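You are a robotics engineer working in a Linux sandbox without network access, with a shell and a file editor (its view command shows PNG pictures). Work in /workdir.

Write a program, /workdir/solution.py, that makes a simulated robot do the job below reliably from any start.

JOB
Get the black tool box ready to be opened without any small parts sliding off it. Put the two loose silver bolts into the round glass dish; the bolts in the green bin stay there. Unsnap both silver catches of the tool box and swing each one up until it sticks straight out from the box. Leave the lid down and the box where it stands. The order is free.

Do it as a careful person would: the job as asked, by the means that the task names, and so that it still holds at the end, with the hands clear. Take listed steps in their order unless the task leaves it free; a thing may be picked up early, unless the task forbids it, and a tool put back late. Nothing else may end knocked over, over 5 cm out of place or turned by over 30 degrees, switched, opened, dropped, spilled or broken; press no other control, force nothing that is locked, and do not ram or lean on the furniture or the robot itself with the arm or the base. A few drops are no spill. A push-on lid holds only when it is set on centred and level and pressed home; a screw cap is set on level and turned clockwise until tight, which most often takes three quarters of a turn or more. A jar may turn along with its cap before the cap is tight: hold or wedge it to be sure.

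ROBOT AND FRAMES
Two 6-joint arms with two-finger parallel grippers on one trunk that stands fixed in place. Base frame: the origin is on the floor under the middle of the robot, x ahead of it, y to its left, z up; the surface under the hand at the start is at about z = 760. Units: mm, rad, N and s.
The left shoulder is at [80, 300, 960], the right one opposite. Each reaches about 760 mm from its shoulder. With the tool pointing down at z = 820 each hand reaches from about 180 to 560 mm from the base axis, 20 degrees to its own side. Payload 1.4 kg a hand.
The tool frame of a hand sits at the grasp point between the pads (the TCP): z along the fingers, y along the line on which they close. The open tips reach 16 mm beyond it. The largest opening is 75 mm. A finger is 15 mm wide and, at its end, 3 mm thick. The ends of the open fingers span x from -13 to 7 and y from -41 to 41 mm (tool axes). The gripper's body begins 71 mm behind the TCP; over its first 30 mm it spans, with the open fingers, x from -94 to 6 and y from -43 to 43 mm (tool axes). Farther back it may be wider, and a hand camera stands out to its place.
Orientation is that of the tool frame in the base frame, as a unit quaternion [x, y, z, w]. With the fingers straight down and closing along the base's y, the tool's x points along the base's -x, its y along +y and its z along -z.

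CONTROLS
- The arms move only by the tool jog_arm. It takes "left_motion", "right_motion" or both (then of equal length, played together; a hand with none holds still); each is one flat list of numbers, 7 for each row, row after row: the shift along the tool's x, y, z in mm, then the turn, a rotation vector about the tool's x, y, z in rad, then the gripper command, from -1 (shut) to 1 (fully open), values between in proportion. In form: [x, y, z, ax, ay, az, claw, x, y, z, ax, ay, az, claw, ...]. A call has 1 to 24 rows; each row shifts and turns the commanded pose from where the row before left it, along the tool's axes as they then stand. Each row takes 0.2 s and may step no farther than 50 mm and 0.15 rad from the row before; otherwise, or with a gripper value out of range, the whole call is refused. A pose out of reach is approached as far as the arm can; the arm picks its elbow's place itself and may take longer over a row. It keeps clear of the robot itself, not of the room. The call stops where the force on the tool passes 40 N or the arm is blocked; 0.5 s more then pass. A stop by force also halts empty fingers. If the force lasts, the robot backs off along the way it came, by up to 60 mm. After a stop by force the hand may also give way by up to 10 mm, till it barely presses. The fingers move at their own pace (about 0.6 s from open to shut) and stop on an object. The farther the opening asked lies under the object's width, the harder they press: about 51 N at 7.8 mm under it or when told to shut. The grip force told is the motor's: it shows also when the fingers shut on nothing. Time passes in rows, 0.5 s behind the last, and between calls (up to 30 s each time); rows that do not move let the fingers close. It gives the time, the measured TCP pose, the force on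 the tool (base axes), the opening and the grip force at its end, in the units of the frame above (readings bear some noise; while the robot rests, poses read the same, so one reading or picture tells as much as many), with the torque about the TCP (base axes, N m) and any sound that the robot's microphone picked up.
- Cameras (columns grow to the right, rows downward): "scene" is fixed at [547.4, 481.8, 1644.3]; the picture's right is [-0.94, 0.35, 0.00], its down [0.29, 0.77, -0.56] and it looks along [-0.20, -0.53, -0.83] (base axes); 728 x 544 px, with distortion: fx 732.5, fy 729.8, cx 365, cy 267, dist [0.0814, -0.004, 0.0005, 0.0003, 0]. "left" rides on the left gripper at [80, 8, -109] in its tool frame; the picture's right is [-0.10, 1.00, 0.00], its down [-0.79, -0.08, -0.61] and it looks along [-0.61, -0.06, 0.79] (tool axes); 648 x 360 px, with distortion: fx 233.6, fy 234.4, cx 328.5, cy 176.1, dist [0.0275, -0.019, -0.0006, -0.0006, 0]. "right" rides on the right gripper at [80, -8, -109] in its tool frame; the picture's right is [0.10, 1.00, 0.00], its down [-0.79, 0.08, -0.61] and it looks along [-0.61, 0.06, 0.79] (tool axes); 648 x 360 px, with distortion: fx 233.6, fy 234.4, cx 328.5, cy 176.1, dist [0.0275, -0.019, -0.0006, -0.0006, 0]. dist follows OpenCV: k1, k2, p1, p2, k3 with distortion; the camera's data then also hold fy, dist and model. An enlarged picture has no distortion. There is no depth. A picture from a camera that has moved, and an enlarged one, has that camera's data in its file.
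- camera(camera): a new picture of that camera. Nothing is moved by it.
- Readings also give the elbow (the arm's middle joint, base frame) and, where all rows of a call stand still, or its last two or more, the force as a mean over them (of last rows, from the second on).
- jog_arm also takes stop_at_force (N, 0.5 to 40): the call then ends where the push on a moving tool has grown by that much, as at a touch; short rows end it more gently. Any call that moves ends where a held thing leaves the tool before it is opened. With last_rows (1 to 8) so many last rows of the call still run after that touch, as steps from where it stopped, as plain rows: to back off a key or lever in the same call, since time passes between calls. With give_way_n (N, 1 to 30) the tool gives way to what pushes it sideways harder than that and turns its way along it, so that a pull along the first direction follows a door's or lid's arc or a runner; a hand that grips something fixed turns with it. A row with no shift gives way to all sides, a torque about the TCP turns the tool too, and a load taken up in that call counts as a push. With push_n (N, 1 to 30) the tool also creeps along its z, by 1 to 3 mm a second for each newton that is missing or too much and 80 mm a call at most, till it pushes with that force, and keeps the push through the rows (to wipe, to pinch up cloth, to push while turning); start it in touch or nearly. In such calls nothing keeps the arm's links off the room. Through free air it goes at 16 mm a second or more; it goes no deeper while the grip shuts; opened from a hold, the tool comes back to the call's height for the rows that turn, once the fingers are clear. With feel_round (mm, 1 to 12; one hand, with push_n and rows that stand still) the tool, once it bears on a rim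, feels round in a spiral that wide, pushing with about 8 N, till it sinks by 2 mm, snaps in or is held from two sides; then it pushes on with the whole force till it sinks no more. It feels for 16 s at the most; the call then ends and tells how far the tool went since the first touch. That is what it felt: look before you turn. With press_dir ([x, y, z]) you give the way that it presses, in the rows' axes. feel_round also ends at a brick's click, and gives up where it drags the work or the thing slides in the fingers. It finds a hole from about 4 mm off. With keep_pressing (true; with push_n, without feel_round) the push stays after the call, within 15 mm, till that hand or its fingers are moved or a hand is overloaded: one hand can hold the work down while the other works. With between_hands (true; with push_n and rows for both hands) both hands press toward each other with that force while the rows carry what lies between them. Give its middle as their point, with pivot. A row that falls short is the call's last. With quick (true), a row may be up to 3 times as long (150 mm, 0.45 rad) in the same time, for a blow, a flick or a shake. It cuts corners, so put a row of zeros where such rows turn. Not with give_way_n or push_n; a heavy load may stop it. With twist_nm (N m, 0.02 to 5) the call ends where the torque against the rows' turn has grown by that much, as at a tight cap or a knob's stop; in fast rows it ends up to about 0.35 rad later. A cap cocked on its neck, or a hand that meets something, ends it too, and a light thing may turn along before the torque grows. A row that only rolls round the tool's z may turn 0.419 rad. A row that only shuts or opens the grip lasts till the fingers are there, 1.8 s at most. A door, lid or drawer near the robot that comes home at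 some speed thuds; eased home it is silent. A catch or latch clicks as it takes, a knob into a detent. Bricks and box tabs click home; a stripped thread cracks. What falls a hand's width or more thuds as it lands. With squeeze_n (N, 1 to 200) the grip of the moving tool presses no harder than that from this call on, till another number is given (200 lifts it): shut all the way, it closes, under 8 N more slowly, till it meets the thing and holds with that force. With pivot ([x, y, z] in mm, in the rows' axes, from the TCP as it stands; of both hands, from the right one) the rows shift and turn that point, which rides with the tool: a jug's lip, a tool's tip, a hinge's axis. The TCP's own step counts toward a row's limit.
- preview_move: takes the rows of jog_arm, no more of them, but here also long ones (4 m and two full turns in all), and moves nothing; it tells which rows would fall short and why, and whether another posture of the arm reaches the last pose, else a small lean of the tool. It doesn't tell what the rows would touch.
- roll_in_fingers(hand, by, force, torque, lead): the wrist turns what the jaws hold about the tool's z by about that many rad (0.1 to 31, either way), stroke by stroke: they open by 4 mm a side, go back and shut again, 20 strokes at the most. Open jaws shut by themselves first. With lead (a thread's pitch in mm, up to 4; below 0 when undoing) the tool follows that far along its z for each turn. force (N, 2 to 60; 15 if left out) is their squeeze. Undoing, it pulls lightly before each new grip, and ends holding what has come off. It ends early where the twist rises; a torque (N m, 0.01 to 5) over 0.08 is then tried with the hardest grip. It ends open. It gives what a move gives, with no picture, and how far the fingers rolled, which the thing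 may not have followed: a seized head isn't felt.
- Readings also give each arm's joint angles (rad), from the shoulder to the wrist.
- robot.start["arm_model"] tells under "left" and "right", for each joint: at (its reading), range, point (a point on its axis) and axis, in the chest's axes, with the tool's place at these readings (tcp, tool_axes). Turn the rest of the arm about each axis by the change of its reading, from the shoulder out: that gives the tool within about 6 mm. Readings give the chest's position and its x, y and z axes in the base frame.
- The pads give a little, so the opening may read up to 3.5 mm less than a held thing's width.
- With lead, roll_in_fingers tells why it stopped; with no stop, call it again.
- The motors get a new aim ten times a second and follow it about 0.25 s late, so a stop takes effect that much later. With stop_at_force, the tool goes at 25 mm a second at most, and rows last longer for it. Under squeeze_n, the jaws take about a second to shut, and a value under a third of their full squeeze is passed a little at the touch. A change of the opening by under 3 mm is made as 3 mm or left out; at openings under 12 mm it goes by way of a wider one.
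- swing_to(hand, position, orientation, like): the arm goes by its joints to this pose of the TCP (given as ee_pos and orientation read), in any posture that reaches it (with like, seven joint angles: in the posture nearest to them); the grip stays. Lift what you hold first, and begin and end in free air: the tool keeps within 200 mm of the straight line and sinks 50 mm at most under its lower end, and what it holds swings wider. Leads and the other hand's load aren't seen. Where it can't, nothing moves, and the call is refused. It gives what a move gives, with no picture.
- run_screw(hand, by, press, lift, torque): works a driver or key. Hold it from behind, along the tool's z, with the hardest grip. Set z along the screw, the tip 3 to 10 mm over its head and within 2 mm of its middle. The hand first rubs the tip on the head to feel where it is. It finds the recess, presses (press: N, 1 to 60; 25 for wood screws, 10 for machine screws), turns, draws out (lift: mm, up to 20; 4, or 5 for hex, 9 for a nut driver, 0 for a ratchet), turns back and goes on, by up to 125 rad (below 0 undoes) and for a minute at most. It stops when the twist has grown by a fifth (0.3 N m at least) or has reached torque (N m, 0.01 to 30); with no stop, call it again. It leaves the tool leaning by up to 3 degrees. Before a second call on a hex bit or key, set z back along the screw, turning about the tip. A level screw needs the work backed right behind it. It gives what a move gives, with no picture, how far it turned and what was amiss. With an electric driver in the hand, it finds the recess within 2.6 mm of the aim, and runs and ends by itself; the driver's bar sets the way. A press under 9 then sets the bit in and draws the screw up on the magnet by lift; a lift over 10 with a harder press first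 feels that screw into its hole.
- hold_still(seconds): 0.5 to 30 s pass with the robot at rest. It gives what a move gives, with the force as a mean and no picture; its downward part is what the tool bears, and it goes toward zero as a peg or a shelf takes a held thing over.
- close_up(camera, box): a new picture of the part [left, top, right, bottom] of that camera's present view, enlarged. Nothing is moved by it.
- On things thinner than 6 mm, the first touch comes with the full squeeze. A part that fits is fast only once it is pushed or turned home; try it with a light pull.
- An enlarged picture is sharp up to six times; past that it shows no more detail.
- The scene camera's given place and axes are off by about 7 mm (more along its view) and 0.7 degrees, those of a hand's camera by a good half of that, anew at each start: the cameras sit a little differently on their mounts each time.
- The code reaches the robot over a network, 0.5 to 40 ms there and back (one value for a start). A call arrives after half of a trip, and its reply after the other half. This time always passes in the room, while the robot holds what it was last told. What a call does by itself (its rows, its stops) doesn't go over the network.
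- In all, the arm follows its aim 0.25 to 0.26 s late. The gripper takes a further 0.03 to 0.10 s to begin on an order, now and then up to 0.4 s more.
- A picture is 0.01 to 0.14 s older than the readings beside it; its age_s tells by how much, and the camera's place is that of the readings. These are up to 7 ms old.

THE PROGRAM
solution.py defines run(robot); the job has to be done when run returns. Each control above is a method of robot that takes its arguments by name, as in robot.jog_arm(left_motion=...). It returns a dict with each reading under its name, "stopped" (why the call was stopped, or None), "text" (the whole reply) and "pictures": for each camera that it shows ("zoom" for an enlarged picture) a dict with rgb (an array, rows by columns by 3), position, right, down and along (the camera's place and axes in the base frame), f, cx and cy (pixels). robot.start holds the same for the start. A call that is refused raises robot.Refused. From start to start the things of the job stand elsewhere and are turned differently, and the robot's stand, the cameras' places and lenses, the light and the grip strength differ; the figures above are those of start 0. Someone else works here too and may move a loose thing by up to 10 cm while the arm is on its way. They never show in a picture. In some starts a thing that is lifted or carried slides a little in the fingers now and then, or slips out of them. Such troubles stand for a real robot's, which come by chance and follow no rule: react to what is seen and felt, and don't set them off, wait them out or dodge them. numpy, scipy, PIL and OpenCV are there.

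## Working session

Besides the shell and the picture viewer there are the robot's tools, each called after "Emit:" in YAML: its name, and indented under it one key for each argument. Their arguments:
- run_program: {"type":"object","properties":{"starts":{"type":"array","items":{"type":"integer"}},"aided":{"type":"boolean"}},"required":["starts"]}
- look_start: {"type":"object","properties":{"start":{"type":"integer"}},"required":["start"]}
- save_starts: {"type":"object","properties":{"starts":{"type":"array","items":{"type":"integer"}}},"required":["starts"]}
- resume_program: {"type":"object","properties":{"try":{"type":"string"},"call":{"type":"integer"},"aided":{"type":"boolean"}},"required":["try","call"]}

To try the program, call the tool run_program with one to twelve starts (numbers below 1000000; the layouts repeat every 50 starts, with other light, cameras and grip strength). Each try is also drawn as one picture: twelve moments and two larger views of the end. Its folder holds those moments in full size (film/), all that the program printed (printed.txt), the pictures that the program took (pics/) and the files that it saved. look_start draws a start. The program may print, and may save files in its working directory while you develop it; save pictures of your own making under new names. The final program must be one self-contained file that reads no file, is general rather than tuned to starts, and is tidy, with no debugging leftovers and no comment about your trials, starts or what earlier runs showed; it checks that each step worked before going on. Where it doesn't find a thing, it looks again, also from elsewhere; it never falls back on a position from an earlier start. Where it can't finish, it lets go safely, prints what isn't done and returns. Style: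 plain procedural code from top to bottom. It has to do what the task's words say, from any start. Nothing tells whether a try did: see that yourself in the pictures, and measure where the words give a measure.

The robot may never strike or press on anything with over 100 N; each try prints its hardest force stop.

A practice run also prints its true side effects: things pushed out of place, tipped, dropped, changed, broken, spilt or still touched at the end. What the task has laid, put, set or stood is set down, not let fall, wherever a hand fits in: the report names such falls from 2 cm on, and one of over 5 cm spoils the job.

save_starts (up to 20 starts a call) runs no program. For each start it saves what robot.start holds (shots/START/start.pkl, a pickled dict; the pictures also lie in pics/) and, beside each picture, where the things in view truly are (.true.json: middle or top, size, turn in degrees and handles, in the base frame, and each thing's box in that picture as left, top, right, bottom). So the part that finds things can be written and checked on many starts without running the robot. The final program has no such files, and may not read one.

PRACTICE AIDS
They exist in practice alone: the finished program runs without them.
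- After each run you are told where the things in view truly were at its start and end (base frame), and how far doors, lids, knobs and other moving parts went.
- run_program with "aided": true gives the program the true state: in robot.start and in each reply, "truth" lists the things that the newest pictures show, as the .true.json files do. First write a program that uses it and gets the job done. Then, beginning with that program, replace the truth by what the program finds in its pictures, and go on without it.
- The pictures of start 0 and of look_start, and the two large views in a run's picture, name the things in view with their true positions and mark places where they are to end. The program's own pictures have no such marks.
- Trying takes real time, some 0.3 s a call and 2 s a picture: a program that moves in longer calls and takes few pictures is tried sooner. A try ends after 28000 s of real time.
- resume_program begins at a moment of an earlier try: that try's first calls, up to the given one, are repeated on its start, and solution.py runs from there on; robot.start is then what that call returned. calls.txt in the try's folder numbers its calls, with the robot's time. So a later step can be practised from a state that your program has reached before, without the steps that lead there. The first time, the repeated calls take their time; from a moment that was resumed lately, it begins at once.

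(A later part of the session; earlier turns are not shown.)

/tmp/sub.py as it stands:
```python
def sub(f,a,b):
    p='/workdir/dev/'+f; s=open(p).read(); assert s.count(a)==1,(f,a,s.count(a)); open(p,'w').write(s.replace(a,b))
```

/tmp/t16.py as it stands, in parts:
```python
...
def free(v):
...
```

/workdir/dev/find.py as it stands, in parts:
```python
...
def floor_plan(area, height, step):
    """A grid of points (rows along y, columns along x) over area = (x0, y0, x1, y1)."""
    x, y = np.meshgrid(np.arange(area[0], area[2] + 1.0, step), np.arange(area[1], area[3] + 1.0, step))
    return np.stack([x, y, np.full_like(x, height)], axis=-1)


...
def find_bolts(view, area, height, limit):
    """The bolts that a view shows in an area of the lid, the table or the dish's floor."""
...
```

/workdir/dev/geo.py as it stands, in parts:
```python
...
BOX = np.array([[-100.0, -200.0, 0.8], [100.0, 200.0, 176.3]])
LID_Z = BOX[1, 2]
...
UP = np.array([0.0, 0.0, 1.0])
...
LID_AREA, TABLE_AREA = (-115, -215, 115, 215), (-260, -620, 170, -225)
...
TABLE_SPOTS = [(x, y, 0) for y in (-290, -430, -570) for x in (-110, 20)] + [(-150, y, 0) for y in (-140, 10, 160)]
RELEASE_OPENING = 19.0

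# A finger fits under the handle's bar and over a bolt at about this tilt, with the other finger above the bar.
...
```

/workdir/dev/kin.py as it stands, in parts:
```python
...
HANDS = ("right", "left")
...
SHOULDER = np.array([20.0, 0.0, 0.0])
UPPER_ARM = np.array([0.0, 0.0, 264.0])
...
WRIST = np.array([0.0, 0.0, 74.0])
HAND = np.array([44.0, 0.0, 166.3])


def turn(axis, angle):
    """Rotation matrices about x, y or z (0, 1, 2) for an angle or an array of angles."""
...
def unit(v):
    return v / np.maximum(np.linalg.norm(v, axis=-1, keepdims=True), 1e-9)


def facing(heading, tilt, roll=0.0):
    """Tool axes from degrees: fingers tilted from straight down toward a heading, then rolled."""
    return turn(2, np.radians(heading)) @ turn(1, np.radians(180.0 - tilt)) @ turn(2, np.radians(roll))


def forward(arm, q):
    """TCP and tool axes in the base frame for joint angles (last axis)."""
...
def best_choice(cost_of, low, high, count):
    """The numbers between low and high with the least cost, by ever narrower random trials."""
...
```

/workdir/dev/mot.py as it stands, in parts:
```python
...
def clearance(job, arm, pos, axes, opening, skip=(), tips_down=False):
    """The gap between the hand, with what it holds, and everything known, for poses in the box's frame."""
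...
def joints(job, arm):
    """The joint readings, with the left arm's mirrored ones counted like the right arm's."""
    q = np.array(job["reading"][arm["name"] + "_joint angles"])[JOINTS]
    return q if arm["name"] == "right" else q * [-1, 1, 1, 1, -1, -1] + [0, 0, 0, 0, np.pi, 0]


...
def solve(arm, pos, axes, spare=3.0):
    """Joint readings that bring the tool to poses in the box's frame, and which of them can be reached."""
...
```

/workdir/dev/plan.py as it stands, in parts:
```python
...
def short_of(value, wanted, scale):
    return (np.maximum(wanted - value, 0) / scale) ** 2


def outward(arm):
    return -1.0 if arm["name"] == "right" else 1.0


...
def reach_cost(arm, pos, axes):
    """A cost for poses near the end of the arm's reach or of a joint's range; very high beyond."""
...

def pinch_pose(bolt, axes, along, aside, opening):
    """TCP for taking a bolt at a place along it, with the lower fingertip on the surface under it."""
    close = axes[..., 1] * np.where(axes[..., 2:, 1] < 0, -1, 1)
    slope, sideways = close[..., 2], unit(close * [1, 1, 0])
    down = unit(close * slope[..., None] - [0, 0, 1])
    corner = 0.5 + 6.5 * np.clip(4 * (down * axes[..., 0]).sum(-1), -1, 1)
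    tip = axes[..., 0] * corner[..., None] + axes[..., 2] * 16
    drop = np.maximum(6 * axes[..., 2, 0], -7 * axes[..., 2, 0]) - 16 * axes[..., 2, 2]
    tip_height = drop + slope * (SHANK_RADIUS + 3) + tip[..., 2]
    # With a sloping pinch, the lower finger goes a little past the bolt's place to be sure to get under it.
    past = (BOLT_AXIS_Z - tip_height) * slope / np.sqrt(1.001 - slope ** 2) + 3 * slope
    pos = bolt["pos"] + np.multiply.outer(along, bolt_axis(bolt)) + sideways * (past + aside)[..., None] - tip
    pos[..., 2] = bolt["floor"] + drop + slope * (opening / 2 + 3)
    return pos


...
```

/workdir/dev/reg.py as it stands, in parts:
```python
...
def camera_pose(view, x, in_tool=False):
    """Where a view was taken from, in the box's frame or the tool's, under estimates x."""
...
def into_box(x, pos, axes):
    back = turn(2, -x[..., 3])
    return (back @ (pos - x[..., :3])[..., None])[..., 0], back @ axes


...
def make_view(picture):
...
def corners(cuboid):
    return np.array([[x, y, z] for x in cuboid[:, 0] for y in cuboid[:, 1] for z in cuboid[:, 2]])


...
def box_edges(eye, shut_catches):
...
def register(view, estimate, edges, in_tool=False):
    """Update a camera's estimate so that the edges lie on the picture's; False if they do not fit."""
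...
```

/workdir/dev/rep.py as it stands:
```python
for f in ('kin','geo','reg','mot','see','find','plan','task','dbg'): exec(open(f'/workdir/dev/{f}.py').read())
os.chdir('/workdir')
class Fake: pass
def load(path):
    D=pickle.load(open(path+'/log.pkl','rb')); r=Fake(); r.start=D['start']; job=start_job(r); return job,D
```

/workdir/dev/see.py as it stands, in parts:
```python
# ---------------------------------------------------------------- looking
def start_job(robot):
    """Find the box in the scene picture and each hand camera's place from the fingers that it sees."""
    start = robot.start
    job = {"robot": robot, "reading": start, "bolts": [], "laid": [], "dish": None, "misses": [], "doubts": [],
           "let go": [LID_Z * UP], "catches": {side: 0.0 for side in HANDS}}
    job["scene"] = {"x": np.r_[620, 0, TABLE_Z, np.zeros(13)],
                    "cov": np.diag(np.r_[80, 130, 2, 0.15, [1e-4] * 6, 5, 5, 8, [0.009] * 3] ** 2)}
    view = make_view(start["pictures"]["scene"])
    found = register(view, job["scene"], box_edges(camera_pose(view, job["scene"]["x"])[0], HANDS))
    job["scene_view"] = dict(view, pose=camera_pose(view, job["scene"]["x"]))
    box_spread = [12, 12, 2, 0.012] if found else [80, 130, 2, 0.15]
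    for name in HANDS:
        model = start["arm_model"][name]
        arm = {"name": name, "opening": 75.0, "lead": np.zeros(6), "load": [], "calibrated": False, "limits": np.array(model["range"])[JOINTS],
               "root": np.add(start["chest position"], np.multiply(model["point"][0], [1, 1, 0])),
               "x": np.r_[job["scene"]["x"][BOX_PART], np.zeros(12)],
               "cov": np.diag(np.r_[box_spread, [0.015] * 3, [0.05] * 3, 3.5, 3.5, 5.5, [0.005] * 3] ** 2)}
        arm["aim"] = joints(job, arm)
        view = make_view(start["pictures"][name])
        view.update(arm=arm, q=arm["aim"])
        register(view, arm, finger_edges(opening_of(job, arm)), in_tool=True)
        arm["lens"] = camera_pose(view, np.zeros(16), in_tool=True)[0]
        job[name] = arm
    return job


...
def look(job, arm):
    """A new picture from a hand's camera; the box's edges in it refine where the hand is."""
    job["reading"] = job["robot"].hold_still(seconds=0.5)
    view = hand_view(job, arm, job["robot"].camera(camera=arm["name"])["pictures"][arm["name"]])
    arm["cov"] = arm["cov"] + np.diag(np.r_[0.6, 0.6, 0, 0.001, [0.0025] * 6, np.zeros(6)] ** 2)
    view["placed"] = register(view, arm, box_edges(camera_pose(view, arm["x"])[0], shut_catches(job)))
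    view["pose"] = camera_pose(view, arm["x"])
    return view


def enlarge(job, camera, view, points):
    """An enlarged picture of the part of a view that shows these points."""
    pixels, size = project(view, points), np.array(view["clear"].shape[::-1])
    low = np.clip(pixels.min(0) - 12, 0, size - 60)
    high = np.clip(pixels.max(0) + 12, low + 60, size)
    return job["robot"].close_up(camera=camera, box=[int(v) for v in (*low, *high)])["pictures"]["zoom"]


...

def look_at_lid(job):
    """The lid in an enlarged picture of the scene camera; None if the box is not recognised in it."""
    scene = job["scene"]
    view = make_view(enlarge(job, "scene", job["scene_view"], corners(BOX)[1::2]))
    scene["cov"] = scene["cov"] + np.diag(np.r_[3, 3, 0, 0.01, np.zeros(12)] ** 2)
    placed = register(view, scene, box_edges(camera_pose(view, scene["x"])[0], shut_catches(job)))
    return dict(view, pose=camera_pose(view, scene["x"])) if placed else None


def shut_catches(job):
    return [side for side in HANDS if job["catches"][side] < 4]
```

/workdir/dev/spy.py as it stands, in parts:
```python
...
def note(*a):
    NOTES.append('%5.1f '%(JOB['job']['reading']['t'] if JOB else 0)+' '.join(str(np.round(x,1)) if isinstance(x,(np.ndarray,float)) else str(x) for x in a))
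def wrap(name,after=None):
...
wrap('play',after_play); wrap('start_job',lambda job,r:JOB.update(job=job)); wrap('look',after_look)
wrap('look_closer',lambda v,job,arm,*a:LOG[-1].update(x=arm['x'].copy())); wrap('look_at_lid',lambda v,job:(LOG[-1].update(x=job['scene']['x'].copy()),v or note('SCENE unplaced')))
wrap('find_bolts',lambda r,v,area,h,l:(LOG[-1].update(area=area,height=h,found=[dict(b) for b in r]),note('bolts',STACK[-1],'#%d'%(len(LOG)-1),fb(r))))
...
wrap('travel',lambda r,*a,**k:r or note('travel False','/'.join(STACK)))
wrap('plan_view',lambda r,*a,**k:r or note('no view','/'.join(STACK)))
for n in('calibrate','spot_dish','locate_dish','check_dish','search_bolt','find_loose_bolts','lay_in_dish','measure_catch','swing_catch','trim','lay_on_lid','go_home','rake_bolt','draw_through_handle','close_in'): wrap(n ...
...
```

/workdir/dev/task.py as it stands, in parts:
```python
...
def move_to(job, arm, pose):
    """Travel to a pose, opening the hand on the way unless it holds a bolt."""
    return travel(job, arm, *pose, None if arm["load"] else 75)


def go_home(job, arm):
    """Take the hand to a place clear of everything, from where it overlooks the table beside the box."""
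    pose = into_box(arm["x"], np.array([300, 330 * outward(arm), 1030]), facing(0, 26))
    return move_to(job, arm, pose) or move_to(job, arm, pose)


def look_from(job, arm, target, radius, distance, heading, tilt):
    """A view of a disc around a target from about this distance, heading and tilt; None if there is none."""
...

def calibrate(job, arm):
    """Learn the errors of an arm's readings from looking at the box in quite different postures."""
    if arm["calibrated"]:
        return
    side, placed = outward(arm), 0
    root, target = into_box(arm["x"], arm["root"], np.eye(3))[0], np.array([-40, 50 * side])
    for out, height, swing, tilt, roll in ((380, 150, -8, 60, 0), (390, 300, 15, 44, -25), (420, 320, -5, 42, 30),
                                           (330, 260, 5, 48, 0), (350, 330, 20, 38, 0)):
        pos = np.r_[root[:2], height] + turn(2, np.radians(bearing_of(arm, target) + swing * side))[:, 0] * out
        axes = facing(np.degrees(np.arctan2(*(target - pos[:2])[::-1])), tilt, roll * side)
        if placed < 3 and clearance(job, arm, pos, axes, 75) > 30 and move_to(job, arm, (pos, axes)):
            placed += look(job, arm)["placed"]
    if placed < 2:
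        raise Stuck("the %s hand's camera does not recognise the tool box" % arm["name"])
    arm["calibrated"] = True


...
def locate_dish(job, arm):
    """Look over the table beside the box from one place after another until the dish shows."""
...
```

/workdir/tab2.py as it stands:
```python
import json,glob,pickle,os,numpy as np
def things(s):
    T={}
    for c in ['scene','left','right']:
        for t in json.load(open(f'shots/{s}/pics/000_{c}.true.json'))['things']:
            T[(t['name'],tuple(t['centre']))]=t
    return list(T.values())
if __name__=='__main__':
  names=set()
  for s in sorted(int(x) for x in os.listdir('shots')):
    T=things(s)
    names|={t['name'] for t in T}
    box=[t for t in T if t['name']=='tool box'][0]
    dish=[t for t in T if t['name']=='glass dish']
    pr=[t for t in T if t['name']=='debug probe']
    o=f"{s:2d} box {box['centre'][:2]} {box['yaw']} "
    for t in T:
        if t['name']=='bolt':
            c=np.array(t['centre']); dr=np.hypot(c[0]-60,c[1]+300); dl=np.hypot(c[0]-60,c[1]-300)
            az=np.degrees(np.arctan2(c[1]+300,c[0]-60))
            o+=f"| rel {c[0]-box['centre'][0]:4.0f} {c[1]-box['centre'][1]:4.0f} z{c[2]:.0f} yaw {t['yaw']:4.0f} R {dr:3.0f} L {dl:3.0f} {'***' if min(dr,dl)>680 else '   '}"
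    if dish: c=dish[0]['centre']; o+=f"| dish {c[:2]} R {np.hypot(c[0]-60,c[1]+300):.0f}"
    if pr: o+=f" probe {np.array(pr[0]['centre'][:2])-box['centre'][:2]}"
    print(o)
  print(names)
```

View /tmp/m.png

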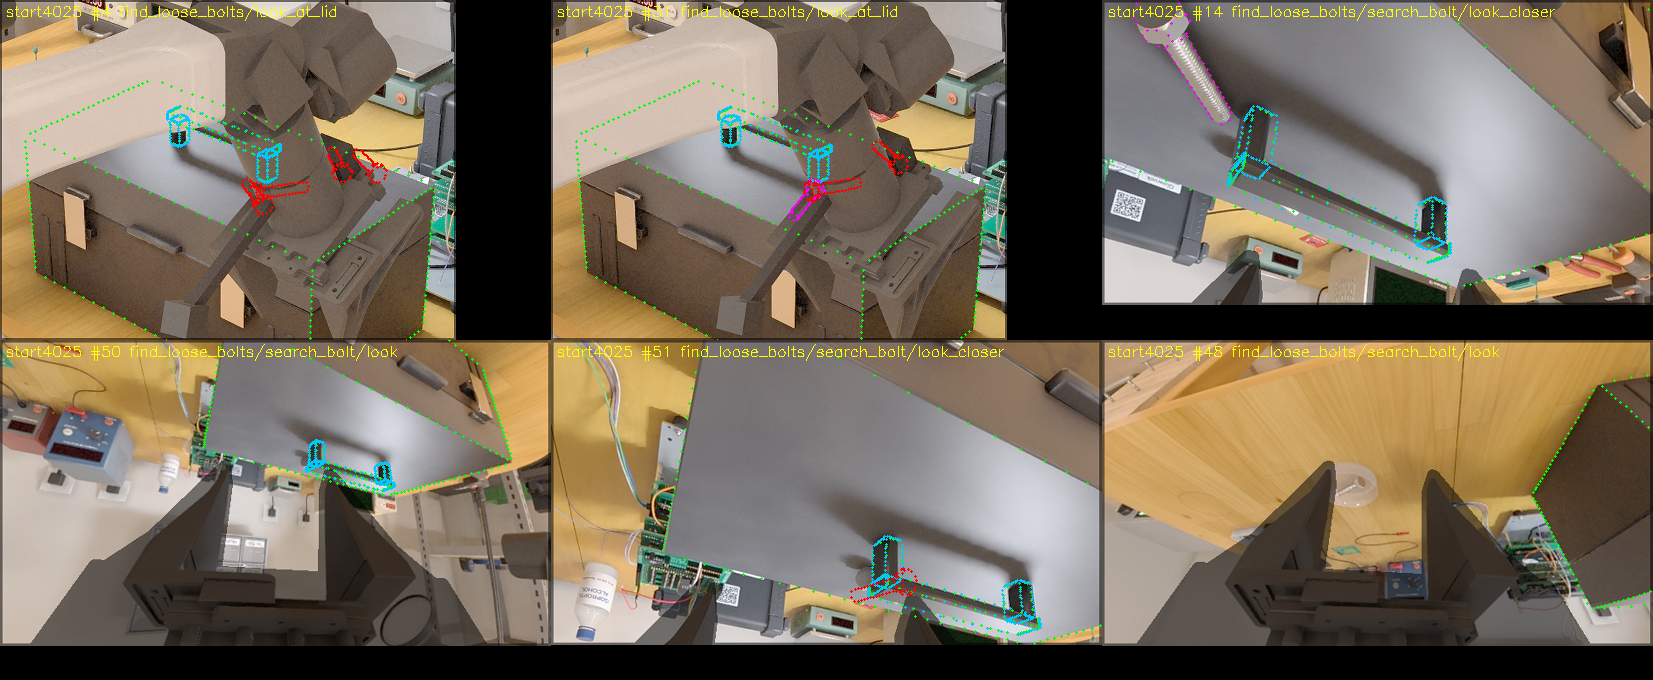

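```bash
cd /workdir; python3 - <<'E'
import json,os,glob,numpy as np,pickle
for s in sorted(int(x) for x in os.listdir('shots')):
    d=json.load(open(f'shots/{s}/pics/000_scene.json'))
    print(s,np.round(d['position']).astype(int).tolist(),end=' | ')
print()
for f in sorted(glob.glob('runs/03[1345]*/pics/000_scene.json')):
    d=json.load(open(f)); print(f[5:18],np.round(d['position']).astype(int).tolist(),end=' | ')
E
ls runs/035_start4025/pics | head -5; cat runs/035_start4025/pics/$(ls runs/035_start4025/pics | grep json | head -1)
```

```text
0 [547, 482, 1644] | 1 [191, -577, 1582] | 2 [628, -1099, 1615] | 3 [570, -753, 1655] | 4 [539, 450, 1689] | 5 [487, -536, 1552] | 6 [571, 775, 1903] | 7 [602, 1105, 2140] | 8 [166, -24, 1812] | 9 [415, 704, 1973] | 10 [475, -700, 1586] | 11 [543, -558, 1672] | 12 [663, -1150, 2066] | 13 [469, -707, 1979] | 14 [614, -978, 1635] | 15 [484, -754, 1971] | 16 [614, 799, 1857] | 17 [577, 941, 1657] | 18 [577, 545, 1618] | 19 [266, -528, 1638] | 20 [655, 793, 1866] | 21 [141, -481, 1710] | 22 [445, -814, 1838] | 23 [503, -688, 1558] | 24 [187, -504, 1641] | 25 [343, -245, 1886] | 26 [646, -606, 1511] | 27 [262, -559, 1726] | 28 [429, 451, 1708] | 29 [553, -616, 1584] | 30 [620, -1477, 1829] | 31 [531, -712, 1639] | 32 [521, -570, 1556] | 33 [613, 744, 1947] | 34 [488, -605, 1585] | 35 [614, -1100, 2111] | 36 [537, -659, 1561] | 37 [271, -398, 2170] | 38 [614, 1013, 1569] | 39 [373, -543, 1651] | 
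031_start1004 [268, 485, 1655] | 031_start1028 [253, -559, 1699] | 031_start1029 [578, -633, 1562] | 031_start1030 [562, -619, 1693] | 031_start1031 [629, -878, 1948] | 031_start1033 [142, 436, 1710] | 031_start1035 [478, 898, 1754] | 031_start1036 [494, -696, 1521] | 031_start1038 [602, 718, 1376] | 031_start1039 [435, 526, 1627] | 033_start3000 [583, 655, 1949] | 033_start3003 [634, 651, 1544] | 033_start3011 [472, -515, 1708] | 033_start3019 [620, -1144, 2117] | 033_start3022 [551, -859, 1797] | 033_start3024 [490, -1095, 2165] | 033_start3026 [476, -1286, 1872] | 033_start3028 [555, -1086, 1698] | 033_start3029 [498, -670, 1531] | 033_start3032 [420, -649, 1465] | 033_start3034 [604, -663, 1516] | 033_start3037 [621, -621, 1680] | 034_start1029 [578, -633, 1562] | 034_start3000 [583, 655, 1949] | 034_start3024 [490, -1095, 2165] | 034_start3028 [555, -1086, 1698] | 035_start4003 [548, 813, 1905] | 035_start4024 [515, -1092, 2166] | 035_start4025 [-382, -848, 1612] | 035_start4037 [580, -780, 1529] | 035_start4053 [122, 388, 1691] | 000_left.json
000_left.png
000_right.json
000_right.png
000_scene.json
{"position": [317.5, 306.8, 993.4], "right": [0.1068, 0.9942, 0.0069], "down": [0.7842, -0.0885, 0.6142], "along": [0.6112, -0.0602, -0.7892], "f": 233.6, "cx": 328.5, "cy": 176.1, "fy": 234.4, "dist": [0.0275, -0.019, -0.0006, -0.0006, 0], "model": "radial", "age_s": 0.088}
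```

View /workdir/runs/035_start4025/film.png

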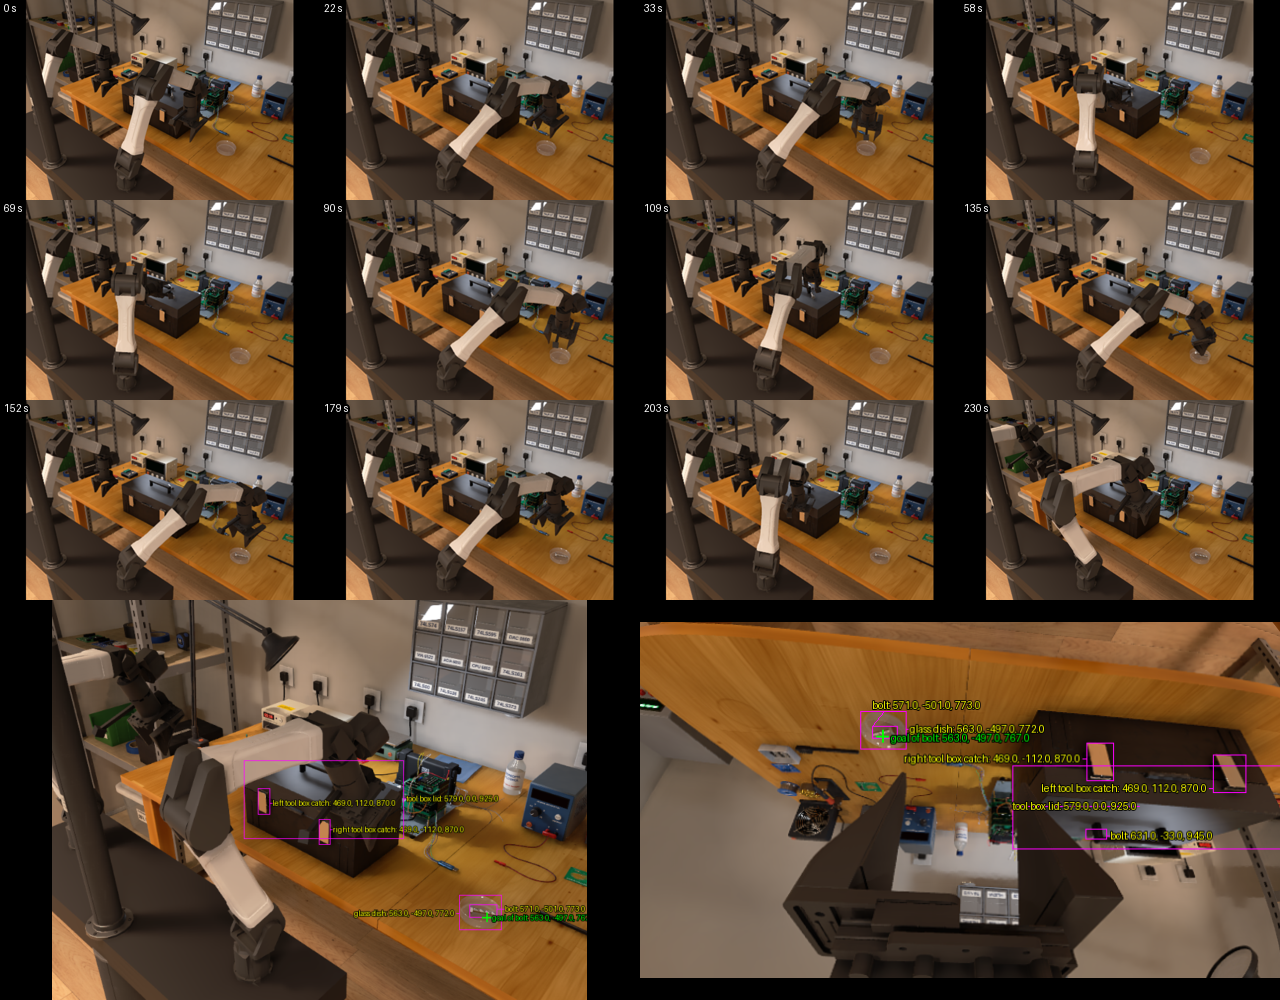

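```bash
cd /workdir; python3 - <<'E'
import json,os,glob,numpy as np,pickle
P={}
for f in sorted(glob.glob('runs/*/pics/000_scene.json')+glob.glob('shots/*/pics/000_scene.json')):
    d=json.load(open(f)); P[tuple(np.round(d['position']).astype(int).tolist())]=f.split('/')[1]
print(len(P))
for p in sorted(P)[:22]: print(p,P[p],end=' | ')
A=np.array(list(P)); print(A.min(0),A.max(0))
E
du -sh runs shots; df -h /workdir | tail -1
```

```text
120
(-382, -848, 1612) 035_start4025 | (-38, -883, 2168) 022_start172 | (-35, -656, 1956) 032_start1128 | (11, 126, 2157) 023_start2206 | (26, -614, 1982) 024_start923 | (55, -355, 2171) 030_start2525 | (93, -426, 1680) 025_start2402 | (101, -654, 1916) 022_start400 | (104, -933, 2260) 014_start51 | (122, 388, 1691) 035_start4053 | (126, 402, 1684) 030_start2153 | (129, -475, 1690) 023_start6610 | (141, -481, 1710) 21 | (142, 436, 1710) 031_start1033 | (146, 316, 1597) 025_start2305 | (166, -24, 1812) 8 | (181, 458, 1660) 023_start3357 | (187, -504, 1641) 24 | (189, 21, 2108) 025_start2132 | (191, -577, 1582) 1 | (198, -730, 1972) 014_start65 | (201, 144, 1850) 024_start1027 | [ -382 -1477  1376] [ 663 1262 2260]
5.1G	runs
147M	shots
/dev/vda        252G  7.8G   74G  10% /
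```

Emit:
save_starts:
  starts: [5000,5001,5002,5003,5004,5005,5006,5007,5008,5009,5010,5011,5012,5013,5014,5015,5016,5017,5018,5019]

```text
shots/5000: start.pkl, pics/000_scene.true.json, pics/000_right.true.json, pics/000_left.true.json
shots/5001: start.pkl, pics/000_scene.true.json, pics/000_right.true.json, pics/000_left.true.json
shots/5002: start.pkl, pics/000_scene.true.json, pics/000_right.true.json, pics/000_left.true.json
shots/5003: start.pkl, pics/000_scene.true.json, pics/000_right.true.json, pics/000_left.true.json
shots/5004: start.pkl, pics/000_scene.true.json, pics/000_right.true.json, pics/000_left.true.json
shots/5005: start.pkl, pics/000_scene.true.json, pics/000_right.true.json, pics/000_left.true.json
shots/5006: start.pkl, pics/000_scene.true.json, pics/000_right.true.json, pics/000_left.true.json
shots/5007: start.pkl, pics/000_scene.true.json, pics/000_right.true.json, pics/000_left.true.json
shots/5008: start.pkl, pics/000_scene.true.json, pics/000_right.true.json, pics/000_left.true.json
shots/5009: start.pkl, pics/000_scene.true.json, pics/000_right.true.json, pics/000_left.true.json
shots/5010: start.pkl, pics/000_scene.true.json, pics/000_right.true.json, pics/000_left.true.json
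shots/5011: start.pkl, pics/000_scene.true.json, pics/000_right.true.json, pics/000_left.true.json
shots/5012: start.pkl, pics/000_scene.true.json, pics/000_right.true.json, pics/000_left.true.json
shots/5013: start.pkl, pics/000_scene.true.json, pics/000_right.true.json, pics/000_left.true.json
shots/5014: start.pkl, pics/000_scene.true.json, pics/000_right.true.json, pics/000_left.true.json
shots/5015: start.pkl, pics/000_scene.true.json, pics/000_right.true.json, pics/000_left.true.json
shots/5016: start.pkl, pics/000_scene.true.json, pics/000_right.true.json, pics/000_left.true.json
shots/5017: start.pkl, pics/000_scene.true.json, pics/000_right.true.json, pics/000_left.true.json
shots/5018: start.pkl, pics/000_scene.true.json, pics/000_right.true.json, pics/000_left.true.json
shots/5019: start.pkl, pics/000_scene.true.json, pics/000_right.true.json, pics/000_left.true.json
```

```bash
cd /workdir; python3 - <<'E'
exec(open('/tmp/sub.py').read())
sub('see.py','''def look_at_lid(job):
    """The lid in an enlarged picture of the scene camera; None if the box is not recognised in it."""
    scene = job["scene"]
    view = make_view(enlarge(job, "scene", job["scene_view"], corners(BOX)[1::2]))
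    scene["cov"] = scene["cov"] + np.diag(np.r_[3, 3, 0, 0.01, np.zeros(12)] ** 2)
    placed = register(view, scene, box_edges(camera_pose(view, scene["x"])[0], shut_catches(job)))
    return dict(view, pose=camera_pose(view, scene["x"])) if placed else None
''','''def look_at_lid(job):
    """The lid in an enlarged picture of the scene camera."""
    job["scene"]["cov"] = job["scene"]["cov"] + np.diag(np.r_[3, 3, 0, 0.01, np.zeros(12)] ** 2)
    whole = place_view(job, job["scene"], make_view(job["robot"].camera(camera="scene")["pictures"]["scene"]))
    return place_view(job, job["scene"], make_view(enlarge(job, "scene", whole, corners(BOX)[1::2])))
''')
sub('see.py','''    view = make_view(start["pictures"]["scene"])
    found = register(view, job["scene"], box_edges(camera_pose(view, job["scene"]["x"])[0], HANDS))
    job["scene_view"] = dict(view, pose=camera_pose(view, job["scene"]["x"]))
    box_spread = [12, 12, 2, 0.012] if found else [80, 130, 2, 0.15]
''','''    view = place_view(job, job["scene"], make_view(start["pictures"]["scene"]))
    job["scene"]["eye"] = view["read_pos"]
    box_spread = [12, 12, 2, 0.012] if view["placed"] else [80, 130, 2, 0.15]
''')
sub('see.py','''    view["placed"] = register(view, arm, box_edges(camera_pose(view, arm["x"])[0], shut_catches(job)))
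    view["pose"] = camera_pose(view, arm["x"])
    return view
''','''    return place_view(job, arm, view)
''')
sub('see.py','''

def shut_catches(job):
    return [side for side in HANDS if job["catches"][side] < 4]
''','')
sub('see.py','''def start_job(robot):''','''def place_view(job, estimate, view):
    """Refine a camera's estimate by the box's edges in a view, and note where the view was taken from."""
    shut_catches = [side for side in HANDS if job["catches"][side] < 4]
    view["placed"] = register(view, estimate, box_edges(camera_pose(view, estimate["x"])[0], shut_catches))
    view["pose"] = camera_pose(view, estimate["x"])
    return view


def start_job(robot):''')
sub('task.py','''    go_home(job, arm)
    view = look_at_lid(job)
    found = [bolt for bolt in find_bolts(view, LID_AREA, LID_Z, 4) if bolt["score"] > 0.68] if view else []
''','''    go_home(job, arm)
    for name in HANDS:
        if lid_hidden(job, job[name], joints(job, job[name])) > 0.02:
            move_to(job, job[name], plan_aside(job, job[name]))
    view = look_at_lid(job)
    found = [bolt for bolt in find_bolts(view, LID_AREA, LID_Z, 4) if view["placed"] and bolt["score"] > 0.68]
''')
sub('plan.py','''def pinch_pose(''','''def lid_hidden(job, arm, q):
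    """The share of the lid that an arm at these joint angles hides from the scene camera."""
    tcp, axes = forward(arm, q)
    elbow = arm["root"] + (turn(2, q[..., 0]) @ (SHOULDER + turn(1, q[..., 1]) @ UPPER_ARM)[..., None])[..., 0]
    wrist = tcp - axes @ (HAND + WRIST)
    line = [np.linspace(a, b, 5) for a, b in ((arm["root"] + 0 * elbow, elbow), (elbow, wrist), (wrist, tcp))]
    eye, lid = job["scene"]["eye"], floor_plan(LID_AREA, LID_Z, 46).reshape(-1, 3)
    sight = unit(lid @ turn(2, arm["x"][3]).T + arm["x"][:3] - eye)
    spots = np.concatenate(line + [(tcp + axes @ arm["lens"])[None]]) - eye
    off_line = (spots ** 2).sum(-1, keepdims=True) - (spots @ sight.T) ** 2
    return (off_line.min(0) < ARM_RADIUS ** 2).mean(-1)


def plan_aside(job, arm):
    """A pose beside the box in which an arm leaves the scene camera's view of the lid free."""
    wish, leeway = np.array([0, 240, 1030]), np.array([45, 200, 80])

    def pose_of(trials):
        heading = trials[..., 0] * outward(arm)
        pos = arm["root"] * [1, 1, 0] + turn(2, np.radians(heading))[..., 0] * trials[..., 1:2] + trials[..., 2:] * UP
        return into_box(arm["x"], pos, facing(heading, 26))

    def cost_of(trials):
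        pos, axes = pose_of(trials)
        cost = (((trials - wish) / leeway) ** 2).sum(1) + 30 * lid_hidden(job, arm, solve(arm, pos, axes)[0])
        return cost + reach_cost(arm, pos, axes) + short_of(clearance(job, arm, pos, axes, 75), 70, 5)

    return pose_of(best_choice(cost_of, (-30, 200, 950), (45, 440, 1100), 1000)[0])


def pinch_pose(''')
sub('kin.py','''HAND = np.array([44.0, 0.0, 166.3])
''','''HAND = np.array([44.0, 0.0, 166.3])
ARM_RADIUS = 70.0
''')
sub('spy.py','''v or note('SCENE unplaced')''','''v['placed'] or note('SCENE unplaced')''')
sub('spy.py','''wrap('plan_view',''','''wrap('plan_aside',lambda r,job,arm:note('aside',arm['name'],r[0],'%.2f>%.2f'%(lid_hidden(job,arm,joints(job,arm)),lid_hidden(job,arm,solve(arm,*r)[0]))))
wrap('plan_view',''')
E
cat > /tmp/t64.py <<'E'
exec(open('/workdir/dev/rep.py').read())
job,D=load('runs/035_start4025')
P={}
for f in sorted(glob.glob('runs/*/pics/000_scene.json')+glob.glob('shots/*/pics/000_scene.json')):
    d=json.load(open(f)); P[tuple(np.round(d['position']).astype(int).tolist())]=f.split('/')[1]
P[(-380,850,1600)]='x'; P[(-500,-400,1700)]='x'; P[(-200,-700,1500)]='x'; P[(-100,-1200,1600)]='x'
for p in sorted(P):
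    job['scene']['eye']=np.array(p,float); o=''
    for h in HANDS:
        arm=job[h]
        pose = into_box(arm["x"], np.array([300, 330 * outward(arm), 1030]), facing(0, 26))
        q=solve(arm,*pose)[0] if h=='right' else joints(job,arm)
        a=lid_hidden(job,arm,q)
        if a>0.02:
            r=plan_aside(job,arm); o+=' %s %.2f > %.2f at %s'%(h,a,lid_hidden(job,arm,solve(arm,*r)[0]),(r[0]+arm['x'][:3]).round())
    if o: print(p,P[p],o)
E
python3 /tmp/t64.py
```

```text
(-500, -400, 1700) x  right 0.20 > 0.00 at [ 424. -471. 1040.]
(-382, -848, 1612) 035_start4025  right 0.95 > 0.45 at [ 236. -197. 1020.]
(-380, 850, 1600) x  left 0.90 > 0.35 at [236. 204. 951.]
(-200, -700, 1500) x  right 0.95 > 0.45 at [ 238. -207. 1019.]
(-100, -1200, 1600) x  right 0.35 > 0.00 at [ 232. -198. 1024.]
(-39, -599, 1977) 5007  right 0.03 > 0.00 at [ 283. -297. 1028.]
(-35, -656, 1956) 032_start1128  right 0.05 > 0.00 at [ 280. -294. 1028.]
(122, 388, 1691) 035_start4053  left 0.15 > 0.00 at [ 298.  300. 1027.]
(126, 402, 1684) 030_start2153  left 0.15 > 0.00 at [ 301.  305. 1028.]
(142, 436, 1710) 031_start1033  left 0.15 > 0.00 at [ 295.  304. 1030.]
(146, 316, 1597) 025_start2305  left 0.08 > 0.00 at [ 298.  300. 1027.]
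(181, 458, 1660) 023_start3357  left 0.15 > 0.00 at [ 305.  304. 1031.]
(268, 485, 1655) 031_start1004  left 0.15 > 0.00 at [ 304.  302. 1030.]
(326, 525, 1668) 030_start2353  left 0.15 > 0.00 at [ 306.  302. 1031.]
(351, 1230, 1970) 030_start1824  left 0.23 > 0.00 at [ 306.  302. 1031.]
(385, 544, 1645) 5018  left 0.13 > 0.00 at [ 306.  302. 1031.]
(400, 904, 1739) 5000  left 0.23 > 0.00 at [ 306.  302. 1031.]
(415, 704, 1973) 9  left 0.10 > 0.00 at [ 306.  302. 1031.]
(420, -649, 1465) 033_start3032  left 0.03 > 0.00 at [ 306.  302. 1031.]
(422, 948, 1666) 024_start517  left 0.23 > 0.00 at [ 306.  302. 1031.]
(426, -648, 1574) 5001  left 0.03 > 0.00 at [ 306.  302. 1031.]
(429, 451, 1708) 28  left 0.07 > 0.00 at [ 306.  302. 1031.]
(429, 1262, 1956) 014_start109  left 0.22 > 0.00 at [ 306.  302. 1031.]
(434, -648, 1499) 025_start1522  left 0.03 > 0.00 at [ 306.  302. 1031.]
(435, 526, 1627) 031_start1039  left 0.10 > 0.00 at [ 306.  302. 1031.]
(436, 458, 1720) 024_start720  left 0.07 > 0.00 at [ 306.  302. 1031.]
(451, -958, 1753) 023_start1101  left 0.03 > 0.00 at [ 306.  302. 1031.]
(452, -597, 1619) 023_start9963  left 0.03 > 0.00 at [ 306.  302. 1031.]
(457, 964, 1648) 5017  left 0.23 > 0.00 at [ 306.  302. 1031.]
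(475, -700, 1586) 10  left 0.03 > 0.00 at [ 306.  302. 1031.]
(476, -1286, 1872) 033_start3026  left 0.03 > 0.00 at [ 306.  302. 1031.]
(478, -614, 1516) 022_start226  left 0.03 > 0.00 at [ 306.  302. 1031.]
(478, 898, 1754) 031_start1035  left 0.18 > 0.00 at [ 306.  302. 1031.]
(484, -612, 1634) 5015  left 0.03 > 0.00 at [ 306.  302. 1031.]
(487, -536, 1552) 5  left 0.03 > 0.00 at [ 306.  302. 1031.]
(487, 1000, 1602) 014_start139  left 0.25 > 0.00 at [ 306.  302. 1031.]
(488, -605, 1585) 34  left 0.03 > 0.00 at [ 306.  302. 1031.]
(490, -594, 1638) 023_start4408  left 0.03 > 0.00 at [ 306.  302. 1031.]
(494, -696, 1521) 031_start1036  left 0.03 > 0.00 at [ 306.  302. 1031.]
(498, -670, 1531) 033_start3029  left 0.03 > 0.00 at [ 306.  302. 1031.]
(500, -673, 1440) 025_start1626  left 0.05 > 0.00 at [ 306.  302. 1031.]
(500, 657, 1555) 030_start2203  left 0.15 > 0.00 at [ 306.  302. 1031.]
(503, -688, 1558) 23  left 0.03 > 0.00 at [ 306.  302. 1031.]
(504, -644, 1670) 032_start1078  left 0.03 > 0.00 at [ 306.  302. 1031.]
(504, -571, 1517) 5005  left 0.03 > 0.00 at [ 306.  302. 1031.]
(507, -602, 1630) 014_start58  left 0.03 > 0.00 at [ 306.  302. 1031.]
(508, 578, 1599) 014_start118  left 0.12 > 0.00 at [ 306.  302. 1031.]
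(517, -667, 1466) 025_start2000  left 0.05 > 0.00 at [ 306.  302. 1031.]
(521, -570, 1556) 32  left 0.03 > 0.00 at [ 306.  302. 1031.]
(525, 478, 1668) 5004  left 0.05 > 0.00 at [ 306.  302. 1031.]
(531, -712, 1639) 31  left 0.03 > 0.00 at [ 306.  302. 1031.]
(531, 768, 1872) 5014  left 0.10 > 0.00 at [ 306.  302. 1031.]
(532, 586, 1632) 030_start1003  left 0.08 > 0.00 at [ 306.  302. 1031.]
(533, -594, 1682) 5010  left 0.03 > 0.00 at [ 306.  302. 1031.]
(535, -746, 1663) 030_start2403  left 0.03 > 0.00 at [ 306.  302. 1031.]
(537, -659, 1561) 36  left 0.03 > 0.00 at [ 306.  302. 1031.]
(539, 450, 1689) 4  left 0.05 > 0.00 at [ 306.  302. 1031.]
(543, -647, 1591) 5011  left 0.03 > 0.00 at [ 306.  302. 1031.]
(543, -558, 1672) 11  left 0.03 > 0.00 at [ 306.  302. 1031.]
(543, 582, 1587) 014_start87  left 0.07 > 0.00 at [ 306.  302. 1031.]
(547, 482, 1644) 0  left 0.05 > 0.00 at [ 306.  302. 1031.]
(548, 813, 1905) 035_start4003  left 0.08 > 0.00 at [ 306.  302. 1031.]
(551, -859, 1797) 033_start3022  left 0.03 > 0.00 at [ 306.  302. 1031.]
(553, -616, 1584) 29  left 0.03 > 0.00 at [ 306.  302. 1031.]
(555, -1086, 1698) 034_start3028  left 0.05 > 0.00 at [ 306.  302. 1031.]
(558, 552, 1617) 023_start5559  left 0.05 > 0.00 at [ 306.  302. 1031.]
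(559, 968, 1668) 032_start1178  left 0.12 > 0.00 at [ 306.  302. 1031.]
(560, -514, 1658) 022_start324  left 0.03 > 0.00 at [ 306.  302. 1031.]
(562, -619, 1693) 031_start1030  left 0.03 > 0.00 at [ 306.  302. 1031.]
(564, -786, 1621) 5003  left 0.03 > 0.00 at [ 306.  302. 1031.]
(564, -574, 1697) 014_start104  left 0.03 > 0.00 at [ 306.  302. 1031.]
(568, 600, 1567) 023_start12216  left 0.07 > 0.00 at [ 306.  302. 1031.]
(570, -753, 1655) 3  left 0.03 > 0.00 at [ 306.  302. 1031.]
(571, 775, 1903) 6  left 0.07 > 0.00 at [ 306.  302. 1031.]
(575, -782, 1512) 5016  left 0.05 > 0.00 at [ 306.  302. 1031.]
(577, 545, 1618) 18  left 0.05 > 0.00 at [ 306.  302. 1031.]
(577, 941, 1657) 17  left 0.10 > 0.00 at [ 306.  302. 1031.]
(578, -633, 1562) 034_start1029  left 0.03 > 0.00 at [ 306.  302. 1031.]
(580, -780, 1529) 035_start4037  left 0.05 > 0.00 at [ 306.  302. 1031.]
(583, 655, 1949) 034_start3000  left 0.03 > 0.00 at [ 306.  302. 1031.]
(586, 644, 1491) 022_start284  left 0.07 > 0.00 at [ 306.  302. 1031.]
(600, 985, 1624) 5002  left 0.12 > 0.00 at [ 306.  302. 1031.]
(602, 718, 1376) 031_start1038  left 0.05 > 0.00 at [ 306.  302. 1031.]
(602, 1105, 2140) 7  left 0.07 > 0.00 at [ 306.  302. 1031.]
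(604, -663, 1516) 033_start3034  left 0.05 > 0.00 at [ 306.  302. 1031.]
(613, 744, 1947) 33  left 0.05 > 0.00 at [ 306.  302. 1031.]
(614, -1100, 2111) 35  left 0.03 > 0.00 at [ 306.  302. 1031.]
(614, -978, 1635) 14  left 0.05 > 0.00 at [ 306.  302. 1031.]
(614, 799, 1857) 16  left 0.05 > 0.00 at [ 306.  302. 1031.]
(614, 1013, 1569) 38  left 0.12 > 0.00 at [ 306.  302. 1031.]
(615, -656, 1533) 025_start1919  left 0.05 > 0.00 at [ 306.  302. 1031.]
(620, -1477, 1829) 30  left 0.05 > 0.00 at [ 306.  302. 1031.]
(620, -1144, 2117) 033_start3019  left 0.03 > 0.00 at [ 306.  302. 1031.]
(621, -621, 1680) 033_start3037  left 0.03 > 0.00 at [ 306.  302. 1031.]
(628, -1099, 1615) 2  left 0.07 > 0.00 at [ 306.  302. 1031.]
(629, -878, 1948) 031_start1031  left 0.03 > 0.00 at [ 306.  302. 1031.]
(632, -742, 1657) 030_start2453  left 0.03 > 0.00 at [ 306.  302. 1031.]
(634, 651, 1544) 033_start3003  left 0.05 > 0.00 at [ 306.  302. 1031.]
(636, -822, 1569) 014_start53  left 0.05 > 0.00 at [ 306.  302. 1031.]
(637, -620, 1517) 023_start10014  left 0.05 > 0.00 at [ 306.  302. 1031.]
(646, -606, 1511) 26  left 0.05 > 0.00 at [ 306.  302. 1031.]
(655, 793, 1866) 20  left 0.05 > 0.00 at [ 306.  302. 1031.]
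(663, -1150, 2066) 12  left 0.03 > 0.00 at [ 306.  302. 1031.]
```

```bash
cd /workdir; python3 - <<'E'
import json,glob,numpy as np
from tab2 import things
A={}
for s in list(range(40))+list(range(5000,5020)):
    T=things(s); box=[t for t in T if t['name']=='tool box'][0]['centre']
    for t in T:
        A.setdefault(t['name'],[]).append((np.array(t['centre'])-[box[0],box[1],0],t.get('size')))
for n,v in sorted(A.items(),key=lambda kv:kv[1][0][0][1]):
    c,sz=v[0]
    if abs(c[1])>300: print(n,len(v),c.round().tolist(),sz)
E
```

```text
flux brush 16 [94.0, -660.0, 766.0] [150.0, 14.0, 19.0]
red power plug 12 [205.0, -445.0, 764.0] [7.0, 7.0, 30.0]
debug probe 55 [103.0, -354.0, 764.0] [54.0, 16.0, 8.0]
glass dish 60 [-89.0, -344.0, 772.0] [90.0, 88.0, 24.0]
```

View /workdir/runs/035_start4025/pics/000_scene.png

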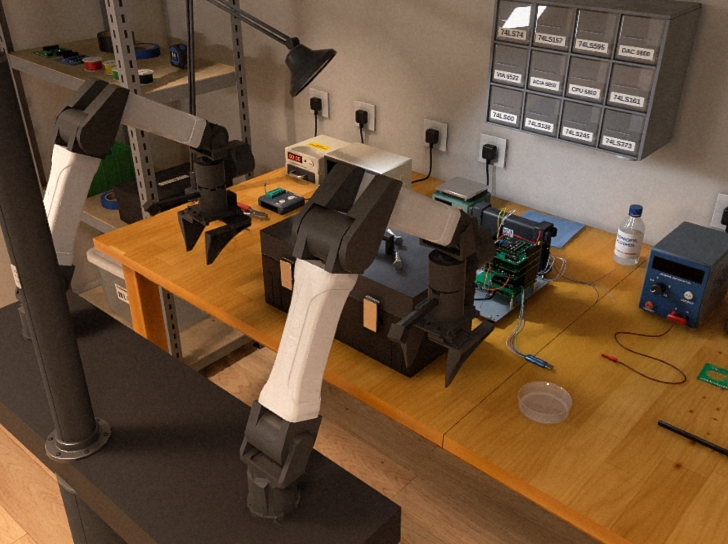

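```bash
cd /workdir; python3 - <<'E'
exec(open('/tmp/sub.py').read())
s=open('dev/plan.py').read()
a=s.index('def lid_hidden'); b=s.index('def pinch_pose(')
s=s[:a]+'''def lid_hidden(job, arm, q):
    """The share of the lid that an arm at these joint angles hides from the scene camera."""
    tcp, axes = forward(arm, q)
    elbow = arm["root"] + (turn(2, q[..., 0]) @ (SHOULDER + turn(1, q[..., 1]) @ UPPER_ARM)[..., None])[..., 0]
    wrist, eye = tcp - axes @ (HAND + WRIST), job["scene"]["eye"]
    links = [np.linspace(a, b, 5) for a, b in ((arm["root"], elbow), (elbow, wrist), (wrist, tcp))]
    spots = np.concatenate(links + [(tcp + axes @ arm["lens"])[None]]) - eye
    lid = floor_plan((-90, -180, 90, 180), LID_Z, 45).reshape(-1, 3) @ turn(2, arm["x"][3]).T + arm["x"][:3]
    off_sight = (spots ** 2).sum(-1, keepdims=True) - (spots @ unit(lid - eye).T) ** 2
    return (off_sight.min(0) < ARM_RADIUS ** 2).mean(-1)


def plan_rest(job, arm):
    """A pose clear of everything, in which an arm leaves the scene camera's view of the lid free."""
    wish, leeway = np.array([7, 240, 1030]), np.array([45, 200, 80])

    def pose_of(trials):
        heading = trials[..., 0] * outward(arm)
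        pos = arm["root"] * [1, 1, 0] + turn(2, np.radians(heading))[..., 0] * trials[..., 1:2] + trials[..., 2:] * UP
        return into_box(arm["x"], pos, facing(heading, 26))

    def cost_of(trials):
        pos, axes = pose_of(trials)
        cost = (((trials - wish) / leeway) ** 2).sum(1) + 30 * lid_hidden(job, arm, solve(arm, pos, axes)[0])
        cost += short_of(clearance(job, arm, pos, axes, 75), 70, 5) + short_of(FREE_TO_LEFT, pos[:, 1], 5)
        return cost + reach_cost(arm, pos, axes)

    return pose_of(best_choice(cost_of, (0, 220, 920), (55, 520, 1080), 1000)[0])


'''+s[b:]
open('dev/plan.py','w').write(s)
sub('geo.py','''RELEASE_OPENING = 19.0
''','''FREE_TO_LEFT = 420.0                     # a lamp stands beyond
RELEASE_OPENING = 19.0
''')
sub('task.py','''    """Take the hand to a place clear of everything, from where it overlooks the table beside the box."""
    pose = into_box(arm["x"], np.array([300, 330 * outward(arm), 1030]), facing(0, 26))
''','''    """Take the hand out of the way, to where it overlooks the table beside the box."""
    pose = plan_rest(job, arm)
''')
sub('task.py','''    go_home(job, arm)
    for name in HANDS:
        if lid_hidden(job, job[name], joints(job, job[name])) > 0.02:
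            move_to(job, job[name], plan_aside(job, job[name]))
''','''    go_home(job, arm)
''')
sub('task.py','''    calibrate(job, arm)
    locate_dish(job, arm)
''','''    calibrate(job, arm)
    go_home(job, job["left"])
    locate_dish(job, arm)
''')
sub('spy.py','''wrap('plan_aside',lambda r,job,arm:note('aside',arm['name'],r[0],'%.2f>%.2f'%(lid_hidden(job,arm,joints(job,arm)),lid_hidden(job,arm,solve(arm,*r)[0]))))
''','')
E
cat > /tmp/t64.py <<'E'
exec(open('/workdir/dev/rep.py').read())
job,D=load('runs/035_start4025')
P={}
for f in sorted(glob.glob('runs/*/pics/000_scene.json')+glob.glob('shots/*/pics/000_scene.json')):
    d=json.load(open(f)); P[tuple(np.round(d['position']).astype(int).tolist())]=f.split('/')[1]
P[(-380,850,1600)]='x'; P[(-500,-400,1700)]='x'; P[(-200,-700,1500)]='x'; P[(-100,-1200,1600)]='x'
t=time.time();n=0
for p in sorted(P)[:24]:
  for box in ((579.5,0),(679.5,100)):
    job['scene']['eye']=np.array(p,float); o=''
    for h in HANDS:
        arm=job[h]; arm['x'][:2]=box
        r=plan_rest(job,arm); n+=1; at=(r[0]+arm['x'][:3]).round(); a=lid_hidden(job,arm,solve(arm,*r)[0])
        if a>0 or np.abs(np.abs(at)-[298,329,1030]).max()>15: o+=' %s %.2f at %s'%(h,a,at)
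    if o: print(p,box,P[p],o)
print((time.time()-t)/n)
E
python3 /tmp/t64.py
```

```text
(-500, -400, 1700) (579.5, 0) x  right 0.00 at [ 420. -455. 1029.]
(-382, -848, 1612) (579.5, 0) 035_start4025  right 0.00 at [ 357. -718.  987.]
(-382, -848, 1612) (679.5, 100) 035_start4025  right 0.00 at [ 420. -627. 1025.]
(-380, 850, 1600) (579.5, 0) x  left 0.40 at [ 571.  422. 1000.]
(-380, 850, 1600) (679.5, 100) x  left 0.07 at [209. 487. 924.]
(-200, -700, 1500) (579.5, 0) x  right 0.00 at [ 364. -702.  998.]
(-200, -700, 1500) (679.5, 100) x  right 0.00 at [ 396. -635. 1036.]
(-100, -1200, 1600) (579.5, 0) x  right 0.00 at [ 193. -466. 1015.]
(-100, -1200, 1600) (679.5, 100) x  right 0.00 at [ 276. -322. 1029.]
0.18667482833067575
```

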